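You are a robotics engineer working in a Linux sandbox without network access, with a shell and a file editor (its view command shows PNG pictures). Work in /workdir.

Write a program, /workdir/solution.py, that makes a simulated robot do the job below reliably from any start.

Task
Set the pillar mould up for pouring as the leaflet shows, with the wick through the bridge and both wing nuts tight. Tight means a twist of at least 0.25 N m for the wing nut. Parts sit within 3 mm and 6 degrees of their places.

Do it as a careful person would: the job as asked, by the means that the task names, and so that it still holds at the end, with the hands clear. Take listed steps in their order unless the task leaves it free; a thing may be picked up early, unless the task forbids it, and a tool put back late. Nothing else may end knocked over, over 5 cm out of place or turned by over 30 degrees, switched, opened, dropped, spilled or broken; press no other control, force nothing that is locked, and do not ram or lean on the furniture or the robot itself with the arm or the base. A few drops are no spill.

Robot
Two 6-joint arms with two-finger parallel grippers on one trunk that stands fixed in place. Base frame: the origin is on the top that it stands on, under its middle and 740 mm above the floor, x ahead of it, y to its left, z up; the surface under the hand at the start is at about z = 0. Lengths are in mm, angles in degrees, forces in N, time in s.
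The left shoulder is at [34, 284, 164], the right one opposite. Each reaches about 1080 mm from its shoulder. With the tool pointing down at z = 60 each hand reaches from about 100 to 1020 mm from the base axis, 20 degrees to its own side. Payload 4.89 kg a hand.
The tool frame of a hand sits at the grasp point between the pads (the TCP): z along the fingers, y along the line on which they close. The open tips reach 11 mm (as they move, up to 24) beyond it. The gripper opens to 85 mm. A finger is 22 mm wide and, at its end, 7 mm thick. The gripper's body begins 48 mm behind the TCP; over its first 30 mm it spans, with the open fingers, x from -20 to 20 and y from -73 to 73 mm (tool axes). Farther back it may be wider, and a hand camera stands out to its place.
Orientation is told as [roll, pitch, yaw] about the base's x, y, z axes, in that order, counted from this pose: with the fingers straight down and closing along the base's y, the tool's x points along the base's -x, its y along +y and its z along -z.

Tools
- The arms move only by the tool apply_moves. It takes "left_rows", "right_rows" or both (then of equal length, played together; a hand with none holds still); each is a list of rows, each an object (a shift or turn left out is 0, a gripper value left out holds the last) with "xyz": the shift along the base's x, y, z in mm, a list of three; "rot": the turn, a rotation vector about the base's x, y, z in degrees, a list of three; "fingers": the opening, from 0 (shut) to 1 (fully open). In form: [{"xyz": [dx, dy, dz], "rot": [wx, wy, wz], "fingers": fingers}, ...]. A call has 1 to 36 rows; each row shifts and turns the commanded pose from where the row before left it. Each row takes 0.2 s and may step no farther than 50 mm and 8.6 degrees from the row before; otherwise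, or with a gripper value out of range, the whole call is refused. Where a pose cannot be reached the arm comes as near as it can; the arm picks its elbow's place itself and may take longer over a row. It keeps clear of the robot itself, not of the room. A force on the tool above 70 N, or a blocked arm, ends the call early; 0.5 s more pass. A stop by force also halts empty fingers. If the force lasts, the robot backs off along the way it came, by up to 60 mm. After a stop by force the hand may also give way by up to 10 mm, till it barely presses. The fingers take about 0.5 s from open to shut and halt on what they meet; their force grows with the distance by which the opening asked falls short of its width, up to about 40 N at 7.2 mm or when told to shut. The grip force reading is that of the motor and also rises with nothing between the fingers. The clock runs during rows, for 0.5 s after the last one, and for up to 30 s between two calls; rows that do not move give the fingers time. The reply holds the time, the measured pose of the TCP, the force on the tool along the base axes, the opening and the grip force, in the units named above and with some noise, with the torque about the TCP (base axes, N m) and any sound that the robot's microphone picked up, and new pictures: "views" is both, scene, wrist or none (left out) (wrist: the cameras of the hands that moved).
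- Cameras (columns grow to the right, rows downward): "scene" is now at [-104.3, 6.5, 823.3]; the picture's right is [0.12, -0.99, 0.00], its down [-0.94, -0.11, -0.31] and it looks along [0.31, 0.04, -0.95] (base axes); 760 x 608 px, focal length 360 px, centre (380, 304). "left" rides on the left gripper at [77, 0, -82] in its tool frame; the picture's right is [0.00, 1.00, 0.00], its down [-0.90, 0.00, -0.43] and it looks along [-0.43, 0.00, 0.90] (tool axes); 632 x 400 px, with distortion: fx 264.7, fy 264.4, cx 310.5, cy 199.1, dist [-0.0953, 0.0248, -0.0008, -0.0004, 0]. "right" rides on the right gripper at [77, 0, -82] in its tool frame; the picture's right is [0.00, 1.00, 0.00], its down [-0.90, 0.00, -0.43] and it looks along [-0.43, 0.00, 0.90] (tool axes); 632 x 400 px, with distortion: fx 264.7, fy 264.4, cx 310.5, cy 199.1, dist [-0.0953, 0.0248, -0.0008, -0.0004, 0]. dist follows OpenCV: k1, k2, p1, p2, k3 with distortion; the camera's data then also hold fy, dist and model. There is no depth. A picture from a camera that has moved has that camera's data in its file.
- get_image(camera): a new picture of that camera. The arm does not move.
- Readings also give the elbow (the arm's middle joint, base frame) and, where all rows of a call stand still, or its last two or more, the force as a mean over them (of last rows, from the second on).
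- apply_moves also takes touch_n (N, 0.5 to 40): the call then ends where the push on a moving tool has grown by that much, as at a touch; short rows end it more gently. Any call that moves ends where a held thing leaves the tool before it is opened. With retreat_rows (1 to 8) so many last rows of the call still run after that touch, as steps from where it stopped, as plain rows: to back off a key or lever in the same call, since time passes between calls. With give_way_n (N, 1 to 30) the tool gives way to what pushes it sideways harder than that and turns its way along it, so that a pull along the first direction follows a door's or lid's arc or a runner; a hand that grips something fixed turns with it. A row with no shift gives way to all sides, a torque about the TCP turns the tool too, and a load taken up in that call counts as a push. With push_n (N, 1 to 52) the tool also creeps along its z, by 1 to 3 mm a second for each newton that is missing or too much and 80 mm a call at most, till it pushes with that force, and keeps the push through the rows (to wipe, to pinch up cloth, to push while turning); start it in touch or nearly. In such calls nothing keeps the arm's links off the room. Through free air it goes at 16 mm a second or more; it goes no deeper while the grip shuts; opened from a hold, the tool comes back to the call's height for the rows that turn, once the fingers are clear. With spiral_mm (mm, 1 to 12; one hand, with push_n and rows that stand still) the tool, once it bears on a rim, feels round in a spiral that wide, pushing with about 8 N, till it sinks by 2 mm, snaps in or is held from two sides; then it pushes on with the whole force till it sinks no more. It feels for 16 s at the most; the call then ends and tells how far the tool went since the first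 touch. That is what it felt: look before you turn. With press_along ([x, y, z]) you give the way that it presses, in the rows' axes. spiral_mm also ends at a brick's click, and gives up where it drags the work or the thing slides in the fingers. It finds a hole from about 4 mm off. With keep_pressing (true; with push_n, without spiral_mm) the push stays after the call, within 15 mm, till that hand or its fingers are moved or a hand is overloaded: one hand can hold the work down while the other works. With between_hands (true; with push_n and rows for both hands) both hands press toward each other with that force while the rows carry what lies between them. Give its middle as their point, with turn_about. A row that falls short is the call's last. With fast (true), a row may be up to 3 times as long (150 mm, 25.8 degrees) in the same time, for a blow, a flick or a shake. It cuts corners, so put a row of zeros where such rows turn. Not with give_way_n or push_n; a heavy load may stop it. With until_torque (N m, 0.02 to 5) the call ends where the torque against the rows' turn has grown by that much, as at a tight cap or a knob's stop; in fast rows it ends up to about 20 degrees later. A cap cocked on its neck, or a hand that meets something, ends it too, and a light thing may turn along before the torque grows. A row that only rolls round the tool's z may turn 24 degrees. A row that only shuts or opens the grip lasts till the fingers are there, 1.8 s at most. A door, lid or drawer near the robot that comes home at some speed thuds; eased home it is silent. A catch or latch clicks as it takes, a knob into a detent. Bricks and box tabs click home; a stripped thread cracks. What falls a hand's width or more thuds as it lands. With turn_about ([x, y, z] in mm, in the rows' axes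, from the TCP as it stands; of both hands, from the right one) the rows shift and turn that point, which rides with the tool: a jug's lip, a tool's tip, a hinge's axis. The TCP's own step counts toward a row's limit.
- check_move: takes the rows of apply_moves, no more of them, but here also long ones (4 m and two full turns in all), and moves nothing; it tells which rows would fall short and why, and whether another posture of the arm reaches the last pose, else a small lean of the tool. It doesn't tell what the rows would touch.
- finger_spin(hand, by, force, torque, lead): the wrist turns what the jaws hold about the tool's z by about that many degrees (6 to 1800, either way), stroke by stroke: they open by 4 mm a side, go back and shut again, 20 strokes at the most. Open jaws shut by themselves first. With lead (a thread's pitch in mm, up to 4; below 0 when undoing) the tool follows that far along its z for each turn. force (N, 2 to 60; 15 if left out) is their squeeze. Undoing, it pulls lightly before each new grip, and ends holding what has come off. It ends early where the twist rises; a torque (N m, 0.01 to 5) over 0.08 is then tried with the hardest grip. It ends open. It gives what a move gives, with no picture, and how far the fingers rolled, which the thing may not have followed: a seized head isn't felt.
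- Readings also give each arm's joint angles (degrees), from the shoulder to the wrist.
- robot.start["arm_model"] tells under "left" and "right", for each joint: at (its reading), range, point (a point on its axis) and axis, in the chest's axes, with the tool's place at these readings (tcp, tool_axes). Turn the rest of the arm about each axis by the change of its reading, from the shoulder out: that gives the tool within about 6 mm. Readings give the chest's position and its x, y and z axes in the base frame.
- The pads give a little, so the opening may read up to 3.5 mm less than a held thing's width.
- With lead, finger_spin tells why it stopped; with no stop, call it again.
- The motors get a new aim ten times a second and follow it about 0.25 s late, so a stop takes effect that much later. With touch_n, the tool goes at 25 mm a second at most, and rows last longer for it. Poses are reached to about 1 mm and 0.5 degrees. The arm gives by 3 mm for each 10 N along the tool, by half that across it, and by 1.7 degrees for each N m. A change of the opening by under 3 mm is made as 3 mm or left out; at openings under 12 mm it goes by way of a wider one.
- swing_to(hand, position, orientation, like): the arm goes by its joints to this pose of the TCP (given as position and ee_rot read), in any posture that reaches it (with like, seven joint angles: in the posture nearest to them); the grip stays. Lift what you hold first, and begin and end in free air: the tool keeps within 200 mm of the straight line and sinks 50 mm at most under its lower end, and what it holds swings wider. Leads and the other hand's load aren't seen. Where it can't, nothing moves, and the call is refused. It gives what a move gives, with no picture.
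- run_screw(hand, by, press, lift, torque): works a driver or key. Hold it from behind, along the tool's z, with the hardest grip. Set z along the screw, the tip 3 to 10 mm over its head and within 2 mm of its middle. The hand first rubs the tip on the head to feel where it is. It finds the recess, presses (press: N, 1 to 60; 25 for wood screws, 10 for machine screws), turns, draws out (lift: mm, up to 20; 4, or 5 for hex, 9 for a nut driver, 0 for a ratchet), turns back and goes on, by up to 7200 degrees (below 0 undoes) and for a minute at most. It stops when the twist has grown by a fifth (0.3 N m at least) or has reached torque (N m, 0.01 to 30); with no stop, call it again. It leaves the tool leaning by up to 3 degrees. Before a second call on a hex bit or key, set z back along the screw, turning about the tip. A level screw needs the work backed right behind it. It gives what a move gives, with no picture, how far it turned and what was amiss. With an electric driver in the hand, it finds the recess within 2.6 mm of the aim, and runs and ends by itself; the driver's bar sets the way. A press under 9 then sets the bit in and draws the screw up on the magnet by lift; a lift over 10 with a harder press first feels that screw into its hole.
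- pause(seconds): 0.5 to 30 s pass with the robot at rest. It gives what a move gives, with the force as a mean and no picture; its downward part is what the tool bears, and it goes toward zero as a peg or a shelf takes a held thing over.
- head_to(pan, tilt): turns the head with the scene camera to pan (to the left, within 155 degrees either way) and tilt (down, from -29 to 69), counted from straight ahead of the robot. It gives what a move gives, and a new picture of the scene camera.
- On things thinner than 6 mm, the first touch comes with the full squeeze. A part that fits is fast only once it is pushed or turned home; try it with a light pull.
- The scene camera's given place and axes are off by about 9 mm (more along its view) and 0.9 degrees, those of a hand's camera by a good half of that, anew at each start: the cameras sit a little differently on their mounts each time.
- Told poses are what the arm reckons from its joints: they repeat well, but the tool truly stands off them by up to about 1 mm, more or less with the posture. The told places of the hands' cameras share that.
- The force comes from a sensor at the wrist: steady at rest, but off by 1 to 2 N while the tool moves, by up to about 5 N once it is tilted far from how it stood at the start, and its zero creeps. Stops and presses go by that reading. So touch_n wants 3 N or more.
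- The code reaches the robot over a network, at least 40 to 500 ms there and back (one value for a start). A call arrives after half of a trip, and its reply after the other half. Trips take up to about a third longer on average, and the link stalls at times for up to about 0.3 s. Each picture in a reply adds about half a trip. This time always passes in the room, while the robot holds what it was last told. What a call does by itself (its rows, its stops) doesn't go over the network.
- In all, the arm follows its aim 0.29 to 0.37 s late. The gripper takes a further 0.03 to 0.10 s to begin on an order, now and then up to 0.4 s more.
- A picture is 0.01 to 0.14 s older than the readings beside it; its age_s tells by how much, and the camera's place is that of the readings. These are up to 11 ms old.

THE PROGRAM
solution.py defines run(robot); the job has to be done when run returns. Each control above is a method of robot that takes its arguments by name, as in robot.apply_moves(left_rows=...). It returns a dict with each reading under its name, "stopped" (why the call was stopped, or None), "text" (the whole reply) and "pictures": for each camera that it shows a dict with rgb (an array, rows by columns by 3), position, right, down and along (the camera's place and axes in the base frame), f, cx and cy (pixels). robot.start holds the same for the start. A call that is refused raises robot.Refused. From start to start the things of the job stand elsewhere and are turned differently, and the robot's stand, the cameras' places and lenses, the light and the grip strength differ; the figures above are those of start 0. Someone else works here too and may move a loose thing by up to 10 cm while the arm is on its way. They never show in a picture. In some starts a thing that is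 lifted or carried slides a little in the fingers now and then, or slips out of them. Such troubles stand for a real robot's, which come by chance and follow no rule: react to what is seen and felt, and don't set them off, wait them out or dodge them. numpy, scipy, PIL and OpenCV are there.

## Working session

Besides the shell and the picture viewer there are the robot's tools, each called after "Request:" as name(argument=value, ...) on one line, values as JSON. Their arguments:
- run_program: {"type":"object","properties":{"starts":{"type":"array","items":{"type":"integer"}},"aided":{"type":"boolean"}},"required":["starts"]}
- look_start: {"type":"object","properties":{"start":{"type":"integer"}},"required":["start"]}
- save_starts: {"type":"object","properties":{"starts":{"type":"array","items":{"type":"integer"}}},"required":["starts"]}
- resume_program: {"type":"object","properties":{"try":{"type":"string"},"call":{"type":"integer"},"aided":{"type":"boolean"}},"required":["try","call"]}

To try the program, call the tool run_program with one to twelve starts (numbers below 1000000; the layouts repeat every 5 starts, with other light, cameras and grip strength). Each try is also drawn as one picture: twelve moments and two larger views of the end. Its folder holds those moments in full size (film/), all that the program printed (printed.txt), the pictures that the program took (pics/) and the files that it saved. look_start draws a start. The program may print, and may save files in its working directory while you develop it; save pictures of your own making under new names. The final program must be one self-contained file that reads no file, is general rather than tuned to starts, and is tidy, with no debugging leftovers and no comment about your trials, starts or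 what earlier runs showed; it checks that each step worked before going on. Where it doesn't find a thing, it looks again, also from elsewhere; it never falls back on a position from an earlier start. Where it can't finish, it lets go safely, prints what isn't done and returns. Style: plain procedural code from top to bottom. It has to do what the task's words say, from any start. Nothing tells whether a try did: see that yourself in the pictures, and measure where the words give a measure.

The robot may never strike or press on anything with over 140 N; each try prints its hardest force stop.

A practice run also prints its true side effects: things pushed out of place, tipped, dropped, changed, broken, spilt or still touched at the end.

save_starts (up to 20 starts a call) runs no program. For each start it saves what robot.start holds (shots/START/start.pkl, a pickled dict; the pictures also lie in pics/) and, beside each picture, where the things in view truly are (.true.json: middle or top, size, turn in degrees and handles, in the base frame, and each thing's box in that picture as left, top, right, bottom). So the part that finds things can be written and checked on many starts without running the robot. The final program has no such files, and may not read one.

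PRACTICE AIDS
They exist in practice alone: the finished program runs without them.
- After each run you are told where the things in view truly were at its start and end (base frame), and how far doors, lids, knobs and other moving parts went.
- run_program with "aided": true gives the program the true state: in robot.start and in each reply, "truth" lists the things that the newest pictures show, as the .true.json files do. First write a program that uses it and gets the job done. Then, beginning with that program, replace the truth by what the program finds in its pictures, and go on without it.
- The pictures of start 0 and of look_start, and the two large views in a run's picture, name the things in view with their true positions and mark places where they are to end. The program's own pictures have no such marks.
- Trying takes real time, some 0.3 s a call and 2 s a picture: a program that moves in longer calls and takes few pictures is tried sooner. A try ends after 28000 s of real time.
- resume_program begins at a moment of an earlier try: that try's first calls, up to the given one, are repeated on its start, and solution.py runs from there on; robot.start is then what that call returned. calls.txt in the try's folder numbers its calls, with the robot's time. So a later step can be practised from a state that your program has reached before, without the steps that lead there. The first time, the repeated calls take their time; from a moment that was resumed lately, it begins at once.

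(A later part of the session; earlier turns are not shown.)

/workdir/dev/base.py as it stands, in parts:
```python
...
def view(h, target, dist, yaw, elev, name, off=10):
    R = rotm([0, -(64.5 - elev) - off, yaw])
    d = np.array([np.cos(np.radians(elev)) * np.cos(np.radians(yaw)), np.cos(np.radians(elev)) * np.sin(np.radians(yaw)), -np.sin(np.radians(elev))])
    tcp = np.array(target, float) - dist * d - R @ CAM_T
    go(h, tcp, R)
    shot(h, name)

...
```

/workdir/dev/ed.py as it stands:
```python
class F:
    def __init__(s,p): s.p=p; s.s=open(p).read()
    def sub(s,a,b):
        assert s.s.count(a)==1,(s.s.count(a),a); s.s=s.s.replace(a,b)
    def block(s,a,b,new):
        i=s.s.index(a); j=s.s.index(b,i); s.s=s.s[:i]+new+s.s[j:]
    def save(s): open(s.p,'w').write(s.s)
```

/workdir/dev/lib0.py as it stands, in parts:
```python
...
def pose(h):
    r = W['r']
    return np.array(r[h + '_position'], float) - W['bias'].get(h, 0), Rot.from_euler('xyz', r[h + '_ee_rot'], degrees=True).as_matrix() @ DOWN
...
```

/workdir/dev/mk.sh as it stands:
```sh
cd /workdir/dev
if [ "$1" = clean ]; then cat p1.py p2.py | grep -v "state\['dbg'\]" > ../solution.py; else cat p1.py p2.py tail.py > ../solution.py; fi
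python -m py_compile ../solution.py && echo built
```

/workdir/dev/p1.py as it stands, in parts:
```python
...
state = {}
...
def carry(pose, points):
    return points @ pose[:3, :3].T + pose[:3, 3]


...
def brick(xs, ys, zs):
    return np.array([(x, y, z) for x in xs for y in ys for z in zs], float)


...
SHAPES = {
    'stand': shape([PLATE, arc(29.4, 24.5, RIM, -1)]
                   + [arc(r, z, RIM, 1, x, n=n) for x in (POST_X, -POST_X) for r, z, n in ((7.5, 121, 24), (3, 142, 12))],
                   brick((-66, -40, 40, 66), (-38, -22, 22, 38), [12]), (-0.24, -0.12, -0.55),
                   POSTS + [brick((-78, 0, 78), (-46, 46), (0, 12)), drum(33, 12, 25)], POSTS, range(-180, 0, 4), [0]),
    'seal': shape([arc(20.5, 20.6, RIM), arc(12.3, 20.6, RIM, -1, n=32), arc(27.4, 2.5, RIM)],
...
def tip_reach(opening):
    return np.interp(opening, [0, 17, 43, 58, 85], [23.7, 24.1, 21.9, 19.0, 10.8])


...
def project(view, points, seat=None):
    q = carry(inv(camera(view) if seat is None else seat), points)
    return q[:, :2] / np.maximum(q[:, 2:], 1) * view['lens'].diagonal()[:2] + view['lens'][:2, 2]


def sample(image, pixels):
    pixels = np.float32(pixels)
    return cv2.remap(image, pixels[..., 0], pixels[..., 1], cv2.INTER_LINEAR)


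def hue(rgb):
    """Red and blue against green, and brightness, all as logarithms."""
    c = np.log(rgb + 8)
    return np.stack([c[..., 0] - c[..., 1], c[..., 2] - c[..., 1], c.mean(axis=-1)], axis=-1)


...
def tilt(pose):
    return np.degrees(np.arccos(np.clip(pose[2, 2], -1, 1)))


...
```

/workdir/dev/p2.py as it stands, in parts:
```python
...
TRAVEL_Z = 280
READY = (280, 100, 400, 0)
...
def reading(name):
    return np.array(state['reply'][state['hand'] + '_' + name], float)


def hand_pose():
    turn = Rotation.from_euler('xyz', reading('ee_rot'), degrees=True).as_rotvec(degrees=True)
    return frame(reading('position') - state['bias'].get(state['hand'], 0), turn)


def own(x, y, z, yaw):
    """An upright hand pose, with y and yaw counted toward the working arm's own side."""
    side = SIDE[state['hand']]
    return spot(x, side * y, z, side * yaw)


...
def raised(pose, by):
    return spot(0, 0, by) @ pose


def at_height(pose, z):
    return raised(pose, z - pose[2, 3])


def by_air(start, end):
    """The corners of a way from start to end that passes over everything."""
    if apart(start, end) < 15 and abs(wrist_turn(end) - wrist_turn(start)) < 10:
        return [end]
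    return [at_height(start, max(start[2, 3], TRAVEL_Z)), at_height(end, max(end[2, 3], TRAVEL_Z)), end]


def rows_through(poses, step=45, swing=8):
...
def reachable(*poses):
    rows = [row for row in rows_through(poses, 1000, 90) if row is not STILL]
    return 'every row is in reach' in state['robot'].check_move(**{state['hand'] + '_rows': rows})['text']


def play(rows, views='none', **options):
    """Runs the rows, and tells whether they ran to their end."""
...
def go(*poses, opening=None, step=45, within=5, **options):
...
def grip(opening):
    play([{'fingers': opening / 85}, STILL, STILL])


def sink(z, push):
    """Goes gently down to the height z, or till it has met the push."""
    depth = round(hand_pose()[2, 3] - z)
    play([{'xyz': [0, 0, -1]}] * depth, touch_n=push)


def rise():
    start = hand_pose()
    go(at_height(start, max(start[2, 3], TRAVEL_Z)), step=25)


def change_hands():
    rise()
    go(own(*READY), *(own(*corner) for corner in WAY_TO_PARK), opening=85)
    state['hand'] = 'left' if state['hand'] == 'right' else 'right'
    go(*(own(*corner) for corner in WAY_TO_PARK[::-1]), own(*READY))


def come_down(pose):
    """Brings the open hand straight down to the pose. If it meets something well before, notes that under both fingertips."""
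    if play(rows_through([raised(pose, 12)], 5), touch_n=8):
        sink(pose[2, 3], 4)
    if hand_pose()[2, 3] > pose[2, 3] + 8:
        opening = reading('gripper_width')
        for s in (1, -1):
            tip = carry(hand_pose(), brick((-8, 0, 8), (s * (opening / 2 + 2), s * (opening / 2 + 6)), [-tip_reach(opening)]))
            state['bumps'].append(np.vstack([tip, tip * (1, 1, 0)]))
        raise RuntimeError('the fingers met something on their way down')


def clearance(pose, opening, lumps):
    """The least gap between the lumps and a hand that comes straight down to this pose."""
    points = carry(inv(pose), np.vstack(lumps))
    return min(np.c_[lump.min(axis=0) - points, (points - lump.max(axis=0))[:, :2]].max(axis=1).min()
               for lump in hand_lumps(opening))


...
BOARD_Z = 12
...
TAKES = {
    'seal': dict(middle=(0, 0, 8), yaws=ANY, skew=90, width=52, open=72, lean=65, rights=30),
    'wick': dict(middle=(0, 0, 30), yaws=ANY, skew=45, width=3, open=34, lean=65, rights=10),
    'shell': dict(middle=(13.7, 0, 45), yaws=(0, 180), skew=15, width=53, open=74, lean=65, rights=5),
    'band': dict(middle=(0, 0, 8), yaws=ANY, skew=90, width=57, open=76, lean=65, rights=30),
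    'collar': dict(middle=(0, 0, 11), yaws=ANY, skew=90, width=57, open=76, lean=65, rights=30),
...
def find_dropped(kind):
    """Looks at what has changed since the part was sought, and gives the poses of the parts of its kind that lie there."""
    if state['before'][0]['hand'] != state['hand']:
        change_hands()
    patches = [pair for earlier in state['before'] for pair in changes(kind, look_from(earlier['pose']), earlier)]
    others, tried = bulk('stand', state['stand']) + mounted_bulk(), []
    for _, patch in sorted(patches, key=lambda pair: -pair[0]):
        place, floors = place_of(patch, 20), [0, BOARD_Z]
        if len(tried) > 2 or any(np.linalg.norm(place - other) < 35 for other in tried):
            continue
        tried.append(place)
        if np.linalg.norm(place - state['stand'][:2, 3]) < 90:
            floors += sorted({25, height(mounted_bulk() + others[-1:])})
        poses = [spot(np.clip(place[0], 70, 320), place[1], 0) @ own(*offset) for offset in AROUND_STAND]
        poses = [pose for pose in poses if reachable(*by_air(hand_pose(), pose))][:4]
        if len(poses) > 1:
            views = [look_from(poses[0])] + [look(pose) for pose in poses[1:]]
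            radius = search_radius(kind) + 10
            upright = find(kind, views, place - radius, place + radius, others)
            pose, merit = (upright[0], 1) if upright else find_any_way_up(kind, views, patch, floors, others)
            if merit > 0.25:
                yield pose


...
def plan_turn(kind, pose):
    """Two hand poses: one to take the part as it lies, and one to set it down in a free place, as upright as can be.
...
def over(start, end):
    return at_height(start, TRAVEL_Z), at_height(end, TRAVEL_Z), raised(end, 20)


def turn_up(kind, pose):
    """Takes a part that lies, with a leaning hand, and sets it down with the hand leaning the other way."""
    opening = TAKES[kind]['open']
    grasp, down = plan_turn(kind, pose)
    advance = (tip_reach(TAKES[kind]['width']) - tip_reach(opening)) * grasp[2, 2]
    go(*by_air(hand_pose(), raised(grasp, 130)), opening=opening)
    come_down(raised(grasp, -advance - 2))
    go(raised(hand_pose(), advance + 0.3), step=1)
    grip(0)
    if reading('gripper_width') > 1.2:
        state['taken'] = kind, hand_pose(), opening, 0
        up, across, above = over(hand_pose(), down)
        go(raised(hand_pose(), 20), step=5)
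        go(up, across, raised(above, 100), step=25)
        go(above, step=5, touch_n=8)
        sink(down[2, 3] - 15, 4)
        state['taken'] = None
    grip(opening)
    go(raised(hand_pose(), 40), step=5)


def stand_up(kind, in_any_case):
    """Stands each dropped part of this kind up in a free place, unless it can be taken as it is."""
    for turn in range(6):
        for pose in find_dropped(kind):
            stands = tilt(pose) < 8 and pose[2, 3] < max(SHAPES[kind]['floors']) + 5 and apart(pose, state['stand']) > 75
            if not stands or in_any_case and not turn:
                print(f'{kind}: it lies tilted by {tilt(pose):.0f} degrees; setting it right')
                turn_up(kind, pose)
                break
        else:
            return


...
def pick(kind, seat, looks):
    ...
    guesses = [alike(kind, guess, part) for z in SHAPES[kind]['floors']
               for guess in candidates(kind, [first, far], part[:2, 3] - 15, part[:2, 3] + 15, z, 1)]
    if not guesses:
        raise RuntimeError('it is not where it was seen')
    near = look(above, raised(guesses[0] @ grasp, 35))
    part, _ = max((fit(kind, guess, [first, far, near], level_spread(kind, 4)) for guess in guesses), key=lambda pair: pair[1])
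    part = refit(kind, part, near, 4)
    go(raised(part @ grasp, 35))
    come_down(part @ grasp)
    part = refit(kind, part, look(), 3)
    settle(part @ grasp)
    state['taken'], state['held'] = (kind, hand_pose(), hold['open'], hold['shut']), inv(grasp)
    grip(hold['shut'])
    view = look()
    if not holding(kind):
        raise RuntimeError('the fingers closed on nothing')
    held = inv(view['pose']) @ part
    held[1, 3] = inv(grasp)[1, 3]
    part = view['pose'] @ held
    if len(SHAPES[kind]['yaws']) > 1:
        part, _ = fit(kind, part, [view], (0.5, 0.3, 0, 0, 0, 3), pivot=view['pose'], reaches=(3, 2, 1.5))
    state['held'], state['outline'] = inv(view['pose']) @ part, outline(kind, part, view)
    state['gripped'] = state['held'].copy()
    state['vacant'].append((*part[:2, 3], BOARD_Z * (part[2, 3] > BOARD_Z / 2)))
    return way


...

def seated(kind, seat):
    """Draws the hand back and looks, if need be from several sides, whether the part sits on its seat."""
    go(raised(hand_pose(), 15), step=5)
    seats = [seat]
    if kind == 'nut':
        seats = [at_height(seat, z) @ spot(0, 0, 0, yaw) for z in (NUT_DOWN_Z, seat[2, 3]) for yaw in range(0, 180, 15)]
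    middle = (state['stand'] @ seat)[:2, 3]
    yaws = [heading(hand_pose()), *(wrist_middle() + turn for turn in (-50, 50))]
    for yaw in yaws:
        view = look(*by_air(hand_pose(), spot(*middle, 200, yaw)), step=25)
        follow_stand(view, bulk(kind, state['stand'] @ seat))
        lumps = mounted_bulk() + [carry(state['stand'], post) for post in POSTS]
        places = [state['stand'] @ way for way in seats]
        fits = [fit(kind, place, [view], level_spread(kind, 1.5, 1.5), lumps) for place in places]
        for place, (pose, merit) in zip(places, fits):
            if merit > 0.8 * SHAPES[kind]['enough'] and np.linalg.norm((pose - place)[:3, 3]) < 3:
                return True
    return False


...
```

View /tmp/a.png

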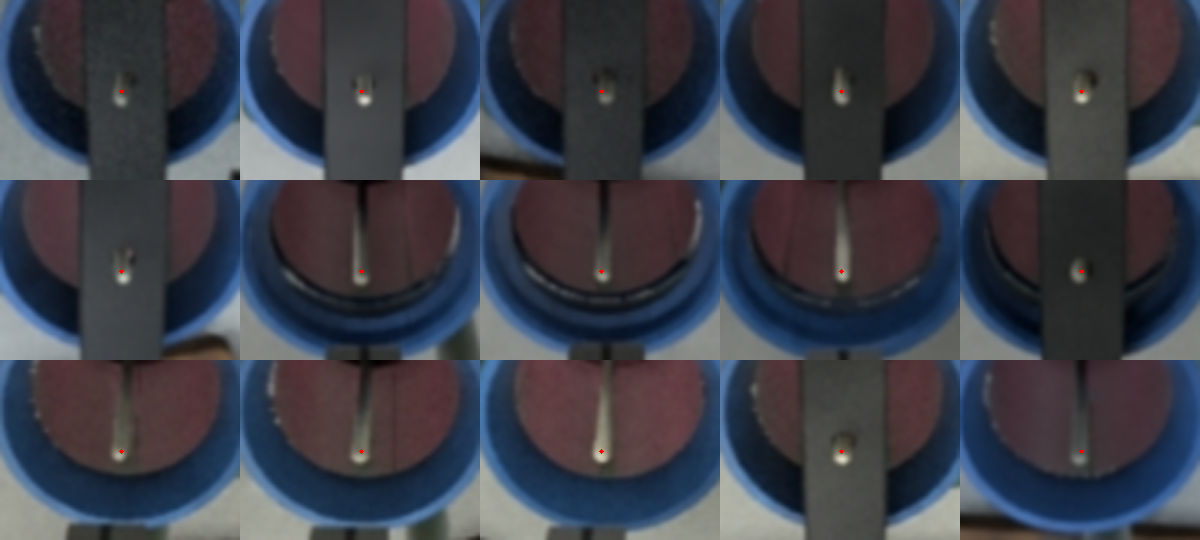

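```bash
cd /workdir/dev; cp p1.py p1_v5.py; cp p2.py p2_v5.py; cat > /tmp/e.py <<'E'
from ed import F
f=F('p2.py')
f.block("def rise():","def change_hands():",'''def rise():
    """Draws the hand up over everything. A leaning hand is then set upright, by the joints if the straight way is barred."""
    start, ready = hand_pose(), own(*READY)
    go(at_height(start, max(start[2, 3], TRAVEL_Z)), step=25, within=60)
    if tilt(start) > 15 and reachable(ready):
        go(ready)
    elif tilt(start) > 15:
        state['reply'] = state['robot'].swing_to(hand=state['hand'], position=ready[:3, 3].tolist(), orientation=[0, 0, 0],
                                                 like=reading('joint angles').tolist())


''')
f.block("def come_down(pose):","def clearance(",'''def come_down(pose, slack):
    """Brings the open hand straight down to the pose, to within the slack. What it meets is noted under both fingertips."""
    if play(rows_through([raised(pose, 12)], 5), touch_n=8):
        sink(pose[2, 3], 4)
    if hand_pose()[2, 3] > pose[2, 3] + slack:
        opening = reading('gripper_width')
        for s in (1, -1):
            tip = carry(hand_pose(), brick((-8, 0, 8), (s * (opening / 2 + 2), s * (opening / 2 + 6)), [-tip_reach(opening)]))
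            state['bumps'].append(np.vstack([tip, tip * (1, 1, 0)]))
        raise RuntimeError('the fingers met something on their way down')


''')
f.sub("    come_down(part @ grasp)\n","    come_down(part @ grasp, 4)\n")
f.block("    opening = TAKES[kind]['open']\n    grasp, down = plan_turn","def stand_up(",'''    width, opening = TAKES[kind]['width'], TAKES[kind]['open']
    grasp, down = plan_turn(kind, pose)
    advance = (tip_reach(width) - tip_reach(opening)) * grasp[2, 2]
    go(*by_air(hand_pose(), raised(grasp, 130)), opening=opening)
    come_down(raised(grasp, -advance - 2), 8)
    go(raised(hand_pose(), advance + 0.3), step=1)
    grip(0)
    if not 1.2 < reading('gripper_width') < width + 4:
        grip(opening)
        raise RuntimeError('the fingers did not get hold of it where it lies')
    state['taken'] = kind, hand_pose(), opening, 0
    up, across, above = over(hand_pose(), down)
    go(raised(hand_pose(), 20), step=5)
    go(up, across, raised(above, 100), step=25)
    go(above, step=5, touch_n=8)
    sink(down[2, 3] - 15, 4)
    state['taken'] = None
    grip(opening)
    go(raised(hand_pose(), 40), step=5)
    rise()


''')
f.sub("            if merit > 0.25:\n","            if merit > 0.27:\n")
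f.sub("""    state['vacant'].append((*part[:2, 3], BOARD_Z * (part[2, 3] > BOARD_Z / 2)))
""","""    if kind != 'nut':
        state['vacant'].append((*part[:2, 3], BOARD_Z * (part[2, 3] > BOARD_Z / 2)))
""")
f.sub("def seated(kind, seat):",'''def wick_through(view):
    """Tells whether the wick's pale end stands out over the dark bridge."""
    end, beside = (hue(sample(view['rgb'], project(view, carry(state['stand'], points))[None]))[..., 2].max()
                   for points in (brick((-1.5, 0, 1.5), (-1.5, 0, 1.5), (133, 136)), brick((-14, 14), [0], [129])))
    return end > beside + 0.3


def seated(kind, seat):''')
f.sub("""            if merit > 0.8 * SHAPES[kind]['enough'] and np.linalg.norm((pose - place)[:3, 3]) < 3:
                return True
""","""            sits = merit > 0.8 * SHAPES[kind]['enough'] and np.linalg.norm((pose - place)[:3, 3]) < 3
            if sits and (kind != 'bridge' or wick_through(view)):
                return True
""")
f.save()
E
PYTHONPATH=. python /tmp/e.py; sh mk.sh; grep -n "vacant" p2.py
```

```text
built
427:    places = [*state['vacant'], *carry(state['stand'], brick((-30, 0, 30), (-92, 92), [0]))]
590:        state['vacant'].append((*part[:2, 3], BOARD_Z * (part[2, 3] > BOARD_Z / 2)))
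807:    state.update(robot=robot, reply=robot.start, bias={}, eye={}, white={}, mounted=[], loose=[], bumps=[], vacant=[], taken=None)
```

```bash
cd /workdir/dev; nproc; cat ../runs/036_start10/printed.txt; grep -c LOOK ../runs/036_start10/log.txt; tail -1 ../runs/036_start10/calls.txt
```

```text
2
nut: tightened to 0.68 N m
nut: tightened to 0.64 N m
The mould is set up and both wing nuts are tight.
86
377 932.1 s apply_moves
```

Request:
run_program(starts=[100,101,102,103,104,105,106,107,108,109], aided=true)

```text
start 100: the program ran to its end; ended at 1062 s after 411 calls; force stops 0; side effects: none; picture: runs/044_start100/film.png
truly, at the start (base frame, mm): mould stand middle [188.0, 30.0, 71.0], turned -85.0 degrees; pink mould seal middle [113.0, 287.0, 23.0], turned -86.0 degrees; long wick middle [119.0, 203.0, 66.0], turned -86.0 degrees; mould shell middle [208.0, 300.0, 57.0], turned -86.0 degrees; mould shell middle [215.0, 212.0, 57.0], turned -86.0 degrees; orange clamp band middle [103.0, -167.0, 20.0], turned -83.0 degrees; blue pouring collar middle [113.0, -259.0, 23.0], turned -83.0 degrees; wing nut middle [32.0, -182.0, 22.0], turned -83.0 degrees; wing nut middle [41.0, -261.0, 22.0], turned -83.0 degrees; pillar mould leaflet middle [441.0, 61.0, 133.0], turned -101.0 degrees
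truly, at the end (base frame, mm): mould stand middle [189.0, 33.0, 71.0], turned -86.0 degrees; pink mould seal middle [188.0, 33.0, 24.0], turned 175.0 degrees; long wick middle [188.0, 33.0, 84.0], turned -122.0 degrees; mould shell middle [174.0, 32.0, 62.0], turned 93.0 degrees; mould shell middle [202.0, 34.0, 62.0], turned -86.0 degrees; orange clamp band middle [189.0, 33.0, 69.0], turned -50.0 degrees; blue pouring collar middle [188.0, 33.0, 110.0], turned -50.0 degrees; wick bridge middle [188.0, 32.0, 125.0], turned -86.0 degrees; wing nut middle [192.0, -23.0, 139.0], turned 28.0 degrees; wing nut middle [185.0, 89.0, 139.0], turned 27.0 degrees; pillar mould leaflet middle [441.0, 61.0, 133.0], turned -101.0 degrees; shell board middle [168.0, 253.0, 7.0], turned -86.0 degrees
nut: tightened to 0.63 N m
nut: tightened to 0.66 N m
The mould is set up and both wing nuts are tight.

start 101: the program ran to its end; ended at 1057 s after 405 calls; force stops 0; side effects: none; picture: runs/044_start101/film.png
truly, at the start (base frame, mm): mould stand middle [201.0, 7.0, 71.0], turned -57.0 degrees; pink mould seal middle [175.0, 294.0, 23.0], turned -110.0 degrees; long wick middle [147.0, 215.0, 66.0], turned -110.0 degrees; mould shell middle [267.0, 267.0, 57.0], turned -110.0 degrees; mould shell middle [237.0, 184.0, 57.0], turned -110.0 degrees; orange clamp band middle [105.0, -184.0, 20.0], turned -84.0 degrees; blue pouring collar middle [115.0, -276.0, 23.0], turned -84.0 degrees; wick bridge middle [195.0, -221.0, 24.0], turned -84.0 degrees; wing nut middle [34.0, -198.0, 22.0], turned -84.0 degrees; pillar mould leaflet middle [483.0, 58.0, 133.0], turned -88.0 degrees
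truly, at the end (base frame, mm): mould stand middle [201.0, 7.0, 71.0], turned -57.0 degrees; pink mould seal middle [201.0, 7.0, 24.0], turned -149.0 degrees; long wick middle [201.0, 7.0, 84.0], turned -119.0 degrees; mould shell middle [189.0, 0.0, 62.0], turned 122.0 degrees; mould shell middle [212.0, 15.0, 62.0], turned -58.0 degrees; orange clamp band middle [200.0, 7.0, 69.0], turned -22.0 degrees; blue pouring collar middle [201.0, 7.0, 110.0], turned -51.0 degrees; wick bridge middle [200.0, 7.0, 125.0], turned -57.0 degrees; wing nut middle [231.0, -40.0, 139.0], turned 28.0 degrees; wing nut middle [171.0, 54.0, 139.0], turned 27.0 degrees; pillar mould leaflet middle [483.0, 58.0, 133.0], turned -88.0 degrees; shell board middle [211.0, 240.0, 7.0], turned -110.0 degrees
nut: tightened to 0.67 N m
nut: tightened to 0.71 N m
The mould is set up and both wing nuts are tight.

start 102: the program ran to its end; ended at 1016 s after 393 calls; force stops 0; side effects: none; picture: runs/044_start102/film.png
truly, at the start (base frame, mm): mould stand middle [148.0, 25.0, 71.0], turned -90.0 degrees; pink mould seal middle [89.0, 267.0, 23.0], turned -81.0 degrees; long wick middle [102.0, 184.0, 66.0], turned -81.0 degrees; mould shell middle [183.0, 287.0, 57.0], turned -81.0 degrees; mould shell middle [196.0, 200.0, 57.0], turned -81.0 degrees; orange clamp band middle [99.0, -139.0, 20.0], turned -87.0 degrees; blue pouring collar middle [104.0, -231.0, 23.0], turned -87.0 degrees; wick bridge middle [188.0, -180.0, 24.0], turned -87.0 degrees; wing nut middle [28.0, -149.0, 22.0], turned -87.0 degrees; wing nut middle [32.0, -229.0, 22.0], turned -87.0 degrees; pillar mould leaflet middle [482.0, -74.0, 133.0], turned -82.0 degrees
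truly, at the end (base frame, mm): mould stand middle [147.0, 26.0, 71.0], turned -90.0 degrees; pink mould seal middle [147.0, 26.0, 24.0], turned -93.0 degrees; long wick middle [147.0, 26.0, 84.0], turned -122.0 degrees; mould shell middle [134.0, 27.0, 62.0], turned 89.0 degrees; mould shell middle [161.0, 26.0, 62.0], turned -90.0 degrees; orange clamp band middle [148.0, 26.0, 69.0], turned -118.0 degrees; blue pouring collar middle [148.0, 26.0, 110.0], turned -132.0 degrees; wick bridge middle [148.0, 26.0, 125.0], turned -90.0 degrees; wing nut middle [147.0, -30.0, 139.0], turned 32.0 degrees; wing nut middle [148.0, 82.0, 139.0], turned 21.0 degrees; pillar mould leaflet middle [482.0, -74.0, 133.0], turned -82.0 degrees; shell board middle [146.0, 237.0, 7.0], turned -81.0 degrees
nut: tightened to 0.64 N m
nut: tightened to 0.70 N m
The mould is set up and both wing nuts are tight.

start 103: the program ran to its end; ended at 1027 s after 402 calls; force stops 0; side effects: none; picture: runs/044_start103/film.png
truly, at the start (base frame, mm): mould stand middle [152.0, 19.0, 71.0], turned -88.0 degrees; pink mould seal middle [162.0, 298.0, 23.0], turned -100.0 degrees; long wick middle [147.0, 216.0, 66.0], turned -100.0 degrees; mould shell middle [258.0, 287.0, 57.0], turned -100.0 degrees; mould shell middle [242.0, 201.0, 57.0], turned -100.0 degrees; orange clamp band middle [169.0, -139.0, 20.0], turned -100.0 degrees; blue pouring collar middle [154.0, -230.0, 23.0], turned -100.0 degrees; wick bridge middle [247.0, -199.0, 24.0], turned -100.0 degrees; wing nut middle [97.0, -133.0, 22.0], turned -100.0 degrees; wing nut middle [84.0, -212.0, 22.0], turned -100.0 degrees; pillar mould leaflet middle [476.0, 30.0, 133.0], turned -101.0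 degrees; shell board middle [207.0, 252.0, 7.0], turned -100.0 degrees; room door lever middle [563.0, 712.0, 281.0], turned to -0.0 degrees (shut 0.0, open 40.0)
truly, at the end (base frame, mm): mould stand middle [152.0, 20.0, 71.0], turned -89.0 degrees; pink mould seal middle [152.0, 20.0, 24.0], turned -140.0 degrees; long wick middle [151.0, 19.0, 84.0], turned -141.0 degrees; mould shell middle [138.0, 19.0, 62.0], turned 93.0 degrees; mould shell middle [165.0, 21.0, 62.0], turned -87.0 degrees; orange clamp band middle [152.0, 20.0, 69.0], turned -67.0 degrees; blue pouring collar middle [151.0, 19.0, 110.0], turned -98.0 degrees; wick bridge middle [152.0, 20.0, 125.0], turned -89.0 degrees; wing nut middle [153.0, -36.0, 139.0], turned 25.0 degrees; wing nut middle [150.0, 76.0, 139.0], turned 30.0 degrees; pillar mould leaflet middle [476.0, 30.0, 133.0], turned -101.0 degrees; shell board middle [206.0, 252.0, 7.0], turned -100.0 degrees
truly, parts that move: room door lever turns from 0 (shut) to 40 (open) degrees: -0 at the start, -0 to -0 on the way, -0 at the end
nut: tightened to 0.75 N m
nut: tightened to 0.68 N m
The mould is set up and both wing nuts are tight.

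start 104: the program ran to its end; ended at 1370 s after 469 calls; force stops 0; side effects: none; picture: runs/044_start104/film.png
truly, at the start (base frame, mm): mould stand middle [143.0, 19.0, 71.0], turned -90.0 degrees; pink mould seal middle [151.0, 292.0, 23.0], turned -103.0 degrees; long wick middle [132.0, 210.0, 66.0], turned -103.0 degrees; mould shell middle [246.0, 277.0, 57.0], turned -103.0 degrees; mould shell middle [226.0, 191.0, 57.0], turned -103.0 degrees; orange clamp band middle [91.0, -157.0, 20.0], turned -74.0 degrees; blue pouring collar middle [116.0, -246.0, 23.0], turned -74.0 degrees; wick bridge middle [186.0, -178.0, 24.0], turned -74.0 degrees; wing nut middle [23.0, -183.0, 22.0], turned -74.0 degrees; pillar mould leaflet middle [462.0, 125.0, 133.0], turned -81.0 degrees
truly, at the end (base frame, mm): mould stand middle [143.0, 20.0, 71.0], turned -90.0 degrees; pink mould seal middle [143.0, 20.0, 24.0], turned 46.0 degrees; long wick middle [143.0, 20.0, 84.0], turned -145.0 degrees; mould shell middle [129.0, 20.0, 62.0], turned 90.0 degrees; mould shell middle [157.0, 20.0, 62.0], turned -90.0 degrees; orange clamp band middle [143.0, 20.0, 69.0], turned -45.0 degrees; blue pouring collar middle [143.0, 20.0, 110.0], turned -74.0 degrees; wick bridge middle [143.0, 20.0, 125.0], turned -90.0 degrees; wing nut middle [143.0, -36.0, 139.0], turned 29.0 degrees; wing nut middle [144.0, 76.0, 139.0], turned 30.0 degrees; pillar mould leaflet middle [462.0, 125.0, 133.0], turned -81.0 degrees; shell board middle [193.0, 244.0, 7.0], turned -103.0 degrees
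seal: the arm was stopped on its way: stopped in row 21 (right hand): the held thing left the tool; the commanded pose is now the measured one
seal: it lies tilted by 24 degrees; setting it right
nut: tightened to 0.69 N m
nut: tightened to 0.66 N m
The mould is set up and both wing nuts are tight.

start 105: the program ran to its end; ended at 1069 s after 408 calls; force stops 0; side effects: none; picture: runs/044_start105/film.png
truly, at the start (base frame, mm): mould stand middle [188.0, 30.0, 71.0], turned -85.0 degrees; pink mould seal middle [113.0, 287.0, 23.0], turned -86.0 degrees; long wick middle [119.0, 203.0, 66.0], turned -86.0 degrees; mould shell middle [208.0, 300.0, 57.0], turned -86.0 degrees; mould shell middle [215.0, 212.0, 57.0], turned -86.0 degrees; orange clamp band middle [103.0, -167.0, 20.0], turned -83.0 degrees; blue pouring collar middle [113.0, -259.0, 23.0], turned -83.0 degrees; wing nut middle [32.0, -182.0, 22.0], turned -83.0 degrees; wing nut middle [41.0, -261.0, 22.0], turned -83.0 degrees; pillar mould leaflet middle [441.0, 61.0, 133.0], turned -101.0 degrees
truly, at the end (base frame, mm): mould stand middle [188.0, 31.0, 71.0], turned -85.0 degrees; pink mould seal middle [188.0, 31.0, 24.0], turned 178.0 degrees; long wick middle [189.0, 31.0, 85.0], turned -120.0 degrees; mould shell middle [174.0, 30.0, 62.0], turned 96.0 degrees; mould shell middle [202.0, 33.0, 62.0], turned -84.0 degrees; orange clamp band middle [188.0, 32.0, 69.0], turned -48.0 degrees; blue pouring collar middle [188.0, 31.0, 110.0], turned -48.0 degrees; wick bridge middle [188.0, 30.0, 125.0], turned -85.0 degrees; wing nut middle [193.0, -25.0, 139.0], turned 25.0 degrees; wing nut middle [183.0, 87.0, 139.0], turned 25.0 degrees;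 pillar mould leaflet middle [441.0, 61.0, 133.0], turned -101.0 degrees; shell board middle [168.0, 253.0, 7.0], turned -86.0 degrees
nut: tightened to 0.71 N m
nut: tightened to 0.76 N m
The mould is set up and both wing nuts are tight.

start 106: the program ran to its end; ended at 1408 s after 555 calls; force stops 0; side effects: none; picture: runs/044_start106/film.png
truly, at the start (base frame, mm): mould stand middle [201.0, 7.0, 71.0], turned -57.0 degrees; pink mould seal middle [175.0, 294.0, 23.0], turned -110.0 degrees; long wick middle [147.0, 215.0, 66.0], turned -110.0 degrees; mould shell middle [267.0, 267.0, 57.0], turned -110.0 degrees; mould shell middle [237.0, 184.0, 57.0], turned -110.0 degrees; orange clamp band middle [105.0, -184.0, 20.0], turned -84.0 degrees; wick bridge middle [195.0, -221.0, 24.0], turned -84.0 degrees; wing nut middle [34.0, -198.0, 22.0], turned -84.0 degrees; pillar mould leaflet middle [483.0, 58.0, 133.0], turned -88.0 degrees
truly, at the end (base frame, mm): mould stand middle [202.0, 9.0, 71.0], turned -57.0 degrees; pink mould seal middle [202.0, 9.0, 24.0], turned -149.0 degrees; long wick middle [202.0, 9.0, 84.0], turned -118.0 degrees; mould shell middle [190.0, 1.0, 62.0], turned 123.0 degrees; mould shell middle [213.0, 17.0, 62.0], turned -57.0 degrees; orange clamp band middle [202.0, 9.0, 69.0], turned -20.0 degrees; blue pouring collar middle [202.0, 9.0, 110.0], turned -11.0 degrees; wick bridge middle [202.0, 8.0, 125.0], turned -57.0 degrees; wing nut middle [232.0, -38.0, 139.0], turned -153.0 degrees; wing nut middle [171.0, 56.0, 139.0], turned 31.0 degrees; pillar mould leaflet middle [483.0, 58.0, 133.0], turned -88.0 degrees; shell board middle [211.0, 241.0, 7.0], turned -110.0 degrees
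collar: the arm was stopped on its way: stopped in row 12 (left hand): the held thing left the tool; the commanded pose is now the measured one
bridge: the stand was not found
nut: the arm was stopped on its way: stopped in row 33 (left hand): the held thing left the tool; the commanded pose is now the measured one
nut: the fingers met something on their way down
nut: it lies tilted by 0 degrees; setting it right
nut: tightened to 0.72 N m
nut: tightened to 0.66 N m
The mould is set up and both wing nuts are tight.

start 107: the program ran to its end; ended at 1136 s after 426 calls; force stops 0; side effects: mould nut is still touched; picture: runs/044_start107/film.png
truly, at the start (base frame, mm): mould stand middle [148.0, 25.0, 71.0], turned -90.0 degrees; pink mould seal middle [89.0, 267.0, 23.0], turned -81.0 degrees; long wick middle [102.0, 184.0, 66.0], turned -81.0 degrees; mould shell middle [183.0, 287.0, 57.0], turned -81.0 degrees; mould shell middle [196.0, 200.0, 57.0], turned -81.0 degrees; orange clamp band middle [99.0, -139.0, 20.0], turned -87.0 degrees; blue pouring collar middle [104.0, -231.0, 23.0], turned -87.0 degrees; wick bridge middle [188.0, -180.0, 24.0], turned -87.0 degrees; wing nut middle [28.0, -149.0, 22.0], turned -87.0 degrees; wing nut middle [32.0, -229.0, 22.0], turned -87.0 degrees; pillar mould leaflet middle [483.0, -77.0, 133.0], turned -82.0 degrees
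truly, at the end (base frame, mm): mould stand middle [147.0, 25.0, 71.0], turned -90.0 degrees; pink mould seal middle [147.0, 25.0, 25.0], turned -93.0 degrees; mould shell middle [133.0, 24.0, 62.0], turned 91.0 degrees; mould shell middle [161.0, 25.0, 62.0], turned -89.0 degrees; orange clamp band middle [147.0, 24.0, 69.0], turned -135.0 degrees; blue pouring collar middle [147.0, 25.0, 110.0], turned -133.0 degrees; wick bridge middle [147.0, 25.0, 125.0], turned -90.0 degrees; wing nut middle [147.0, -31.0, 148.0], turned -118.0 degrees; wing nut middle [32.0, -229.0, 22.0], turned -87.0 degrees; collar board middle [110.0, -184.0, 11.0], turned -87.0 degrees; shell board middle [146.0, 237.0, 7.0], turned -81.0 degrees; pillar mould leaflet middle [483.0, -77.0, 133.0], turned -82.0 degrees
nut: the arm was stopped on its way: stopped in row 3 (left hand): the force on the tool changed by as much as was asked; the commanded pose now lies on the row's line, as far along as the tool got
nut: it lies tilted by 89 degrees; setting it right
nut: the arm was stopped on its way: stopped in row 4 (left hand): the force on the tool changed by as much as was asked; the commanded pose now lies on the row's line, as far along as the tool got
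nut: the arm was stopped on its way: stopped in row 2 (left hand): the force on the tool changed by as much as was asked; the commanded pose now lies on the row's line, as far along as the tool got
nut: it lies tilted by 0 degrees; setting it right
nut: the arm was stopped on its way: stopped in row 5 (left hand): the force on the tool changed by as much as was asked; the commanded pose now lies on the row's line, as far along as the tool got
nut: the arm was stopped on its way: stopped in row 2 (left hand): the force on the tool changed by as much as was asked; the commanded pose now lies on the row's line, as far along as the tool got
nut: the arm was stopped on its way: stopped in row 2 (left hand): the force on the tool changed by as much as was asked; the commanded pose now lies on the row's line, as far along as the tool got
nut: the arm was stopped on its way: stopped in row 2 (left hand): the force on the tool changed by as much as was asked; the commanded pose now lies on the row's line, as far along as the tool got
Stopped: the nut could not be mounted. Not done: nut, nut

start 108: the program ran to its end; ended at 1063 s after 406 calls; force stops 0; side effects: none; picture: runs/044_start108/film.png
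truly, at the start (base frame, mm): mould stand middle [152.0, 19.0, 71.0], turned -88.0 degrees; pink mould seal middle [162.0, 298.0, 23.0], turned -100.0 degrees; long wick middle [147.0, 216.0, 66.0], turned -100.0 degrees; mould shell middle [258.0, 287.0, 57.0], turned -100.0 degrees; mould shell middle [242.0, 200.0, 57.0], turned -100.0 degrees; orange clamp band middle [169.0, -139.0, 20.0], turned -100.0 degrees; blue pouring collar middle [154.0, -230.0, 23.0], turned -100.0 degrees; wick bridge middle [246.0, -199.0, 24.0], turned -100.0 degrees; wing nut middle [97.0, -133.0, 22.0], turned -100.0 degrees; wing nut middle [84.0, -212.0, 22.0], turned -100.0 degrees; pillar mould leaflet middle [476.0, 30.0, 133.0], turned -101.0 degrees; room door lever middle [563.0, 711.0, 281.0], turned to -0.0 degrees (shut 0.0, open 40.0)
truly, at the end (base frame, mm): mould stand middle [152.0, 21.0, 71.0], turned -89.0 degrees; pink mould seal middle [151.0, 21.0, 24.0], turned -155.0 degrees; long wick middle [151.0, 20.0, 84.0], turned -141.0 degrees; mould shell middle [138.0, 20.0, 62.0], turned 91.0 degrees; mould shell middle [165.0, 21.0, 62.0], turned -89.0 degrees; orange clamp band middle [152.0, 21.0, 69.0], turned -68.0 degrees; blue pouring collar middle [151.0, 20.0, 110.0], turned -128.0 degrees; wick bridge middle [152.0, 21.0, 125.0], turned -89.0 degrees; wing nut middle [153.0, -35.0, 139.0], turned 31.0 degrees; wing nut middle [150.0, 77.0, 139.0], turned 28.0 degrees; pillar mould leaflet middle [476.0, 30.0, 133.0], turned -101.0 degrees; shell board middle [207.0, 252.0, 7.0], turned -100.0 degrees
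truly, parts that move: room door lever turns from 0 (shut) to 40 (open) degrees: -0 at the start, -0 to -0 on the way, -0 at the end
nut: tightened to 0.63 N m
nut: tightened to 0.64 N m
The mould is set up and both wing nuts are tight.

start 109: the program ran to its end; ended at 1268 s after 499 calls; force stops 0; side effects: none; picture: runs/044_start109/film.png
truly, at the start (base frame, mm): mould stand middle [143.0, 19.0, 71.0], turned -90.0 degrees; pink mould seal middle [151.0, 292.0, 23.0], turned -103.0 degrees; long wick middle [132.0, 210.0, 66.0], turned -103.0 degrees; mould shell middle [246.0, 277.0, 57.0], turned -103.0 degrees; mould shell middle [226.0, 191.0, 57.0], turned -103.0 degrees; orange clamp band middle [91.0, -157.0, 20.0], turned -74.0 degrees; blue pouring collar middle [116.0, -246.0, 23.0], turned -74.0 degrees; wick bridge middle [186.0, -178.0, 24.0], turned -74.0 degrees; wing nut middle [23.0, -183.0, 22.0], turned -74.0 degrees; pillar mould leaflet middle [462.0, 125.0, 133.0], turned -81.0 degrees
truly, at the end (base frame, mm): mould stand middle [142.0, 19.0, 71.0], turned -91.0 degrees; pink mould seal middle [143.0, 19.0, 24.0], turned 170.0 degrees; long wick middle [143.0, 19.0, 84.0], turned -144.0 degrees; mould shell middle [129.0, 19.0, 62.0], turned 89.0 degrees; mould shell middle [157.0, 19.0, 62.0], turned -91.0 degrees; orange clamp band middle [143.0, 19.0, 69.0], turned -46.0 degrees; blue pouring collar middle [143.0, 19.0, 110.0], turned -44.0 degrees; wick bridge middle [143.0, 19.0, 125.0], turned -91.0 degrees; wing nut middle [143.0, 75.0, 139.0], turned 25.0 degrees; wing nut middle [142.0, -37.0, 139.0], turned 14.0 degrees; pillar mould leaflet middle [462.0, 125.0, 133.0], turned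 -81.0 degrees; shell board middle [193.0, 244.0, 7.0], turned -103.0 degrees
bridge: the arm was stopped on its way: stopped in row 6 (left hand): the held thing left the tool; the commanded pose is now the measured one
nut: the arm was stopped on its way: stopped in row 36 (left hand): the held thing left the tool; the commanded pose is now the measured one
nut: tightened to 0.66 N m
nut: it was not found standing anywhere
nut: tightened to 0.76 N m
The mould is set up and both wing nuts are tight.
```

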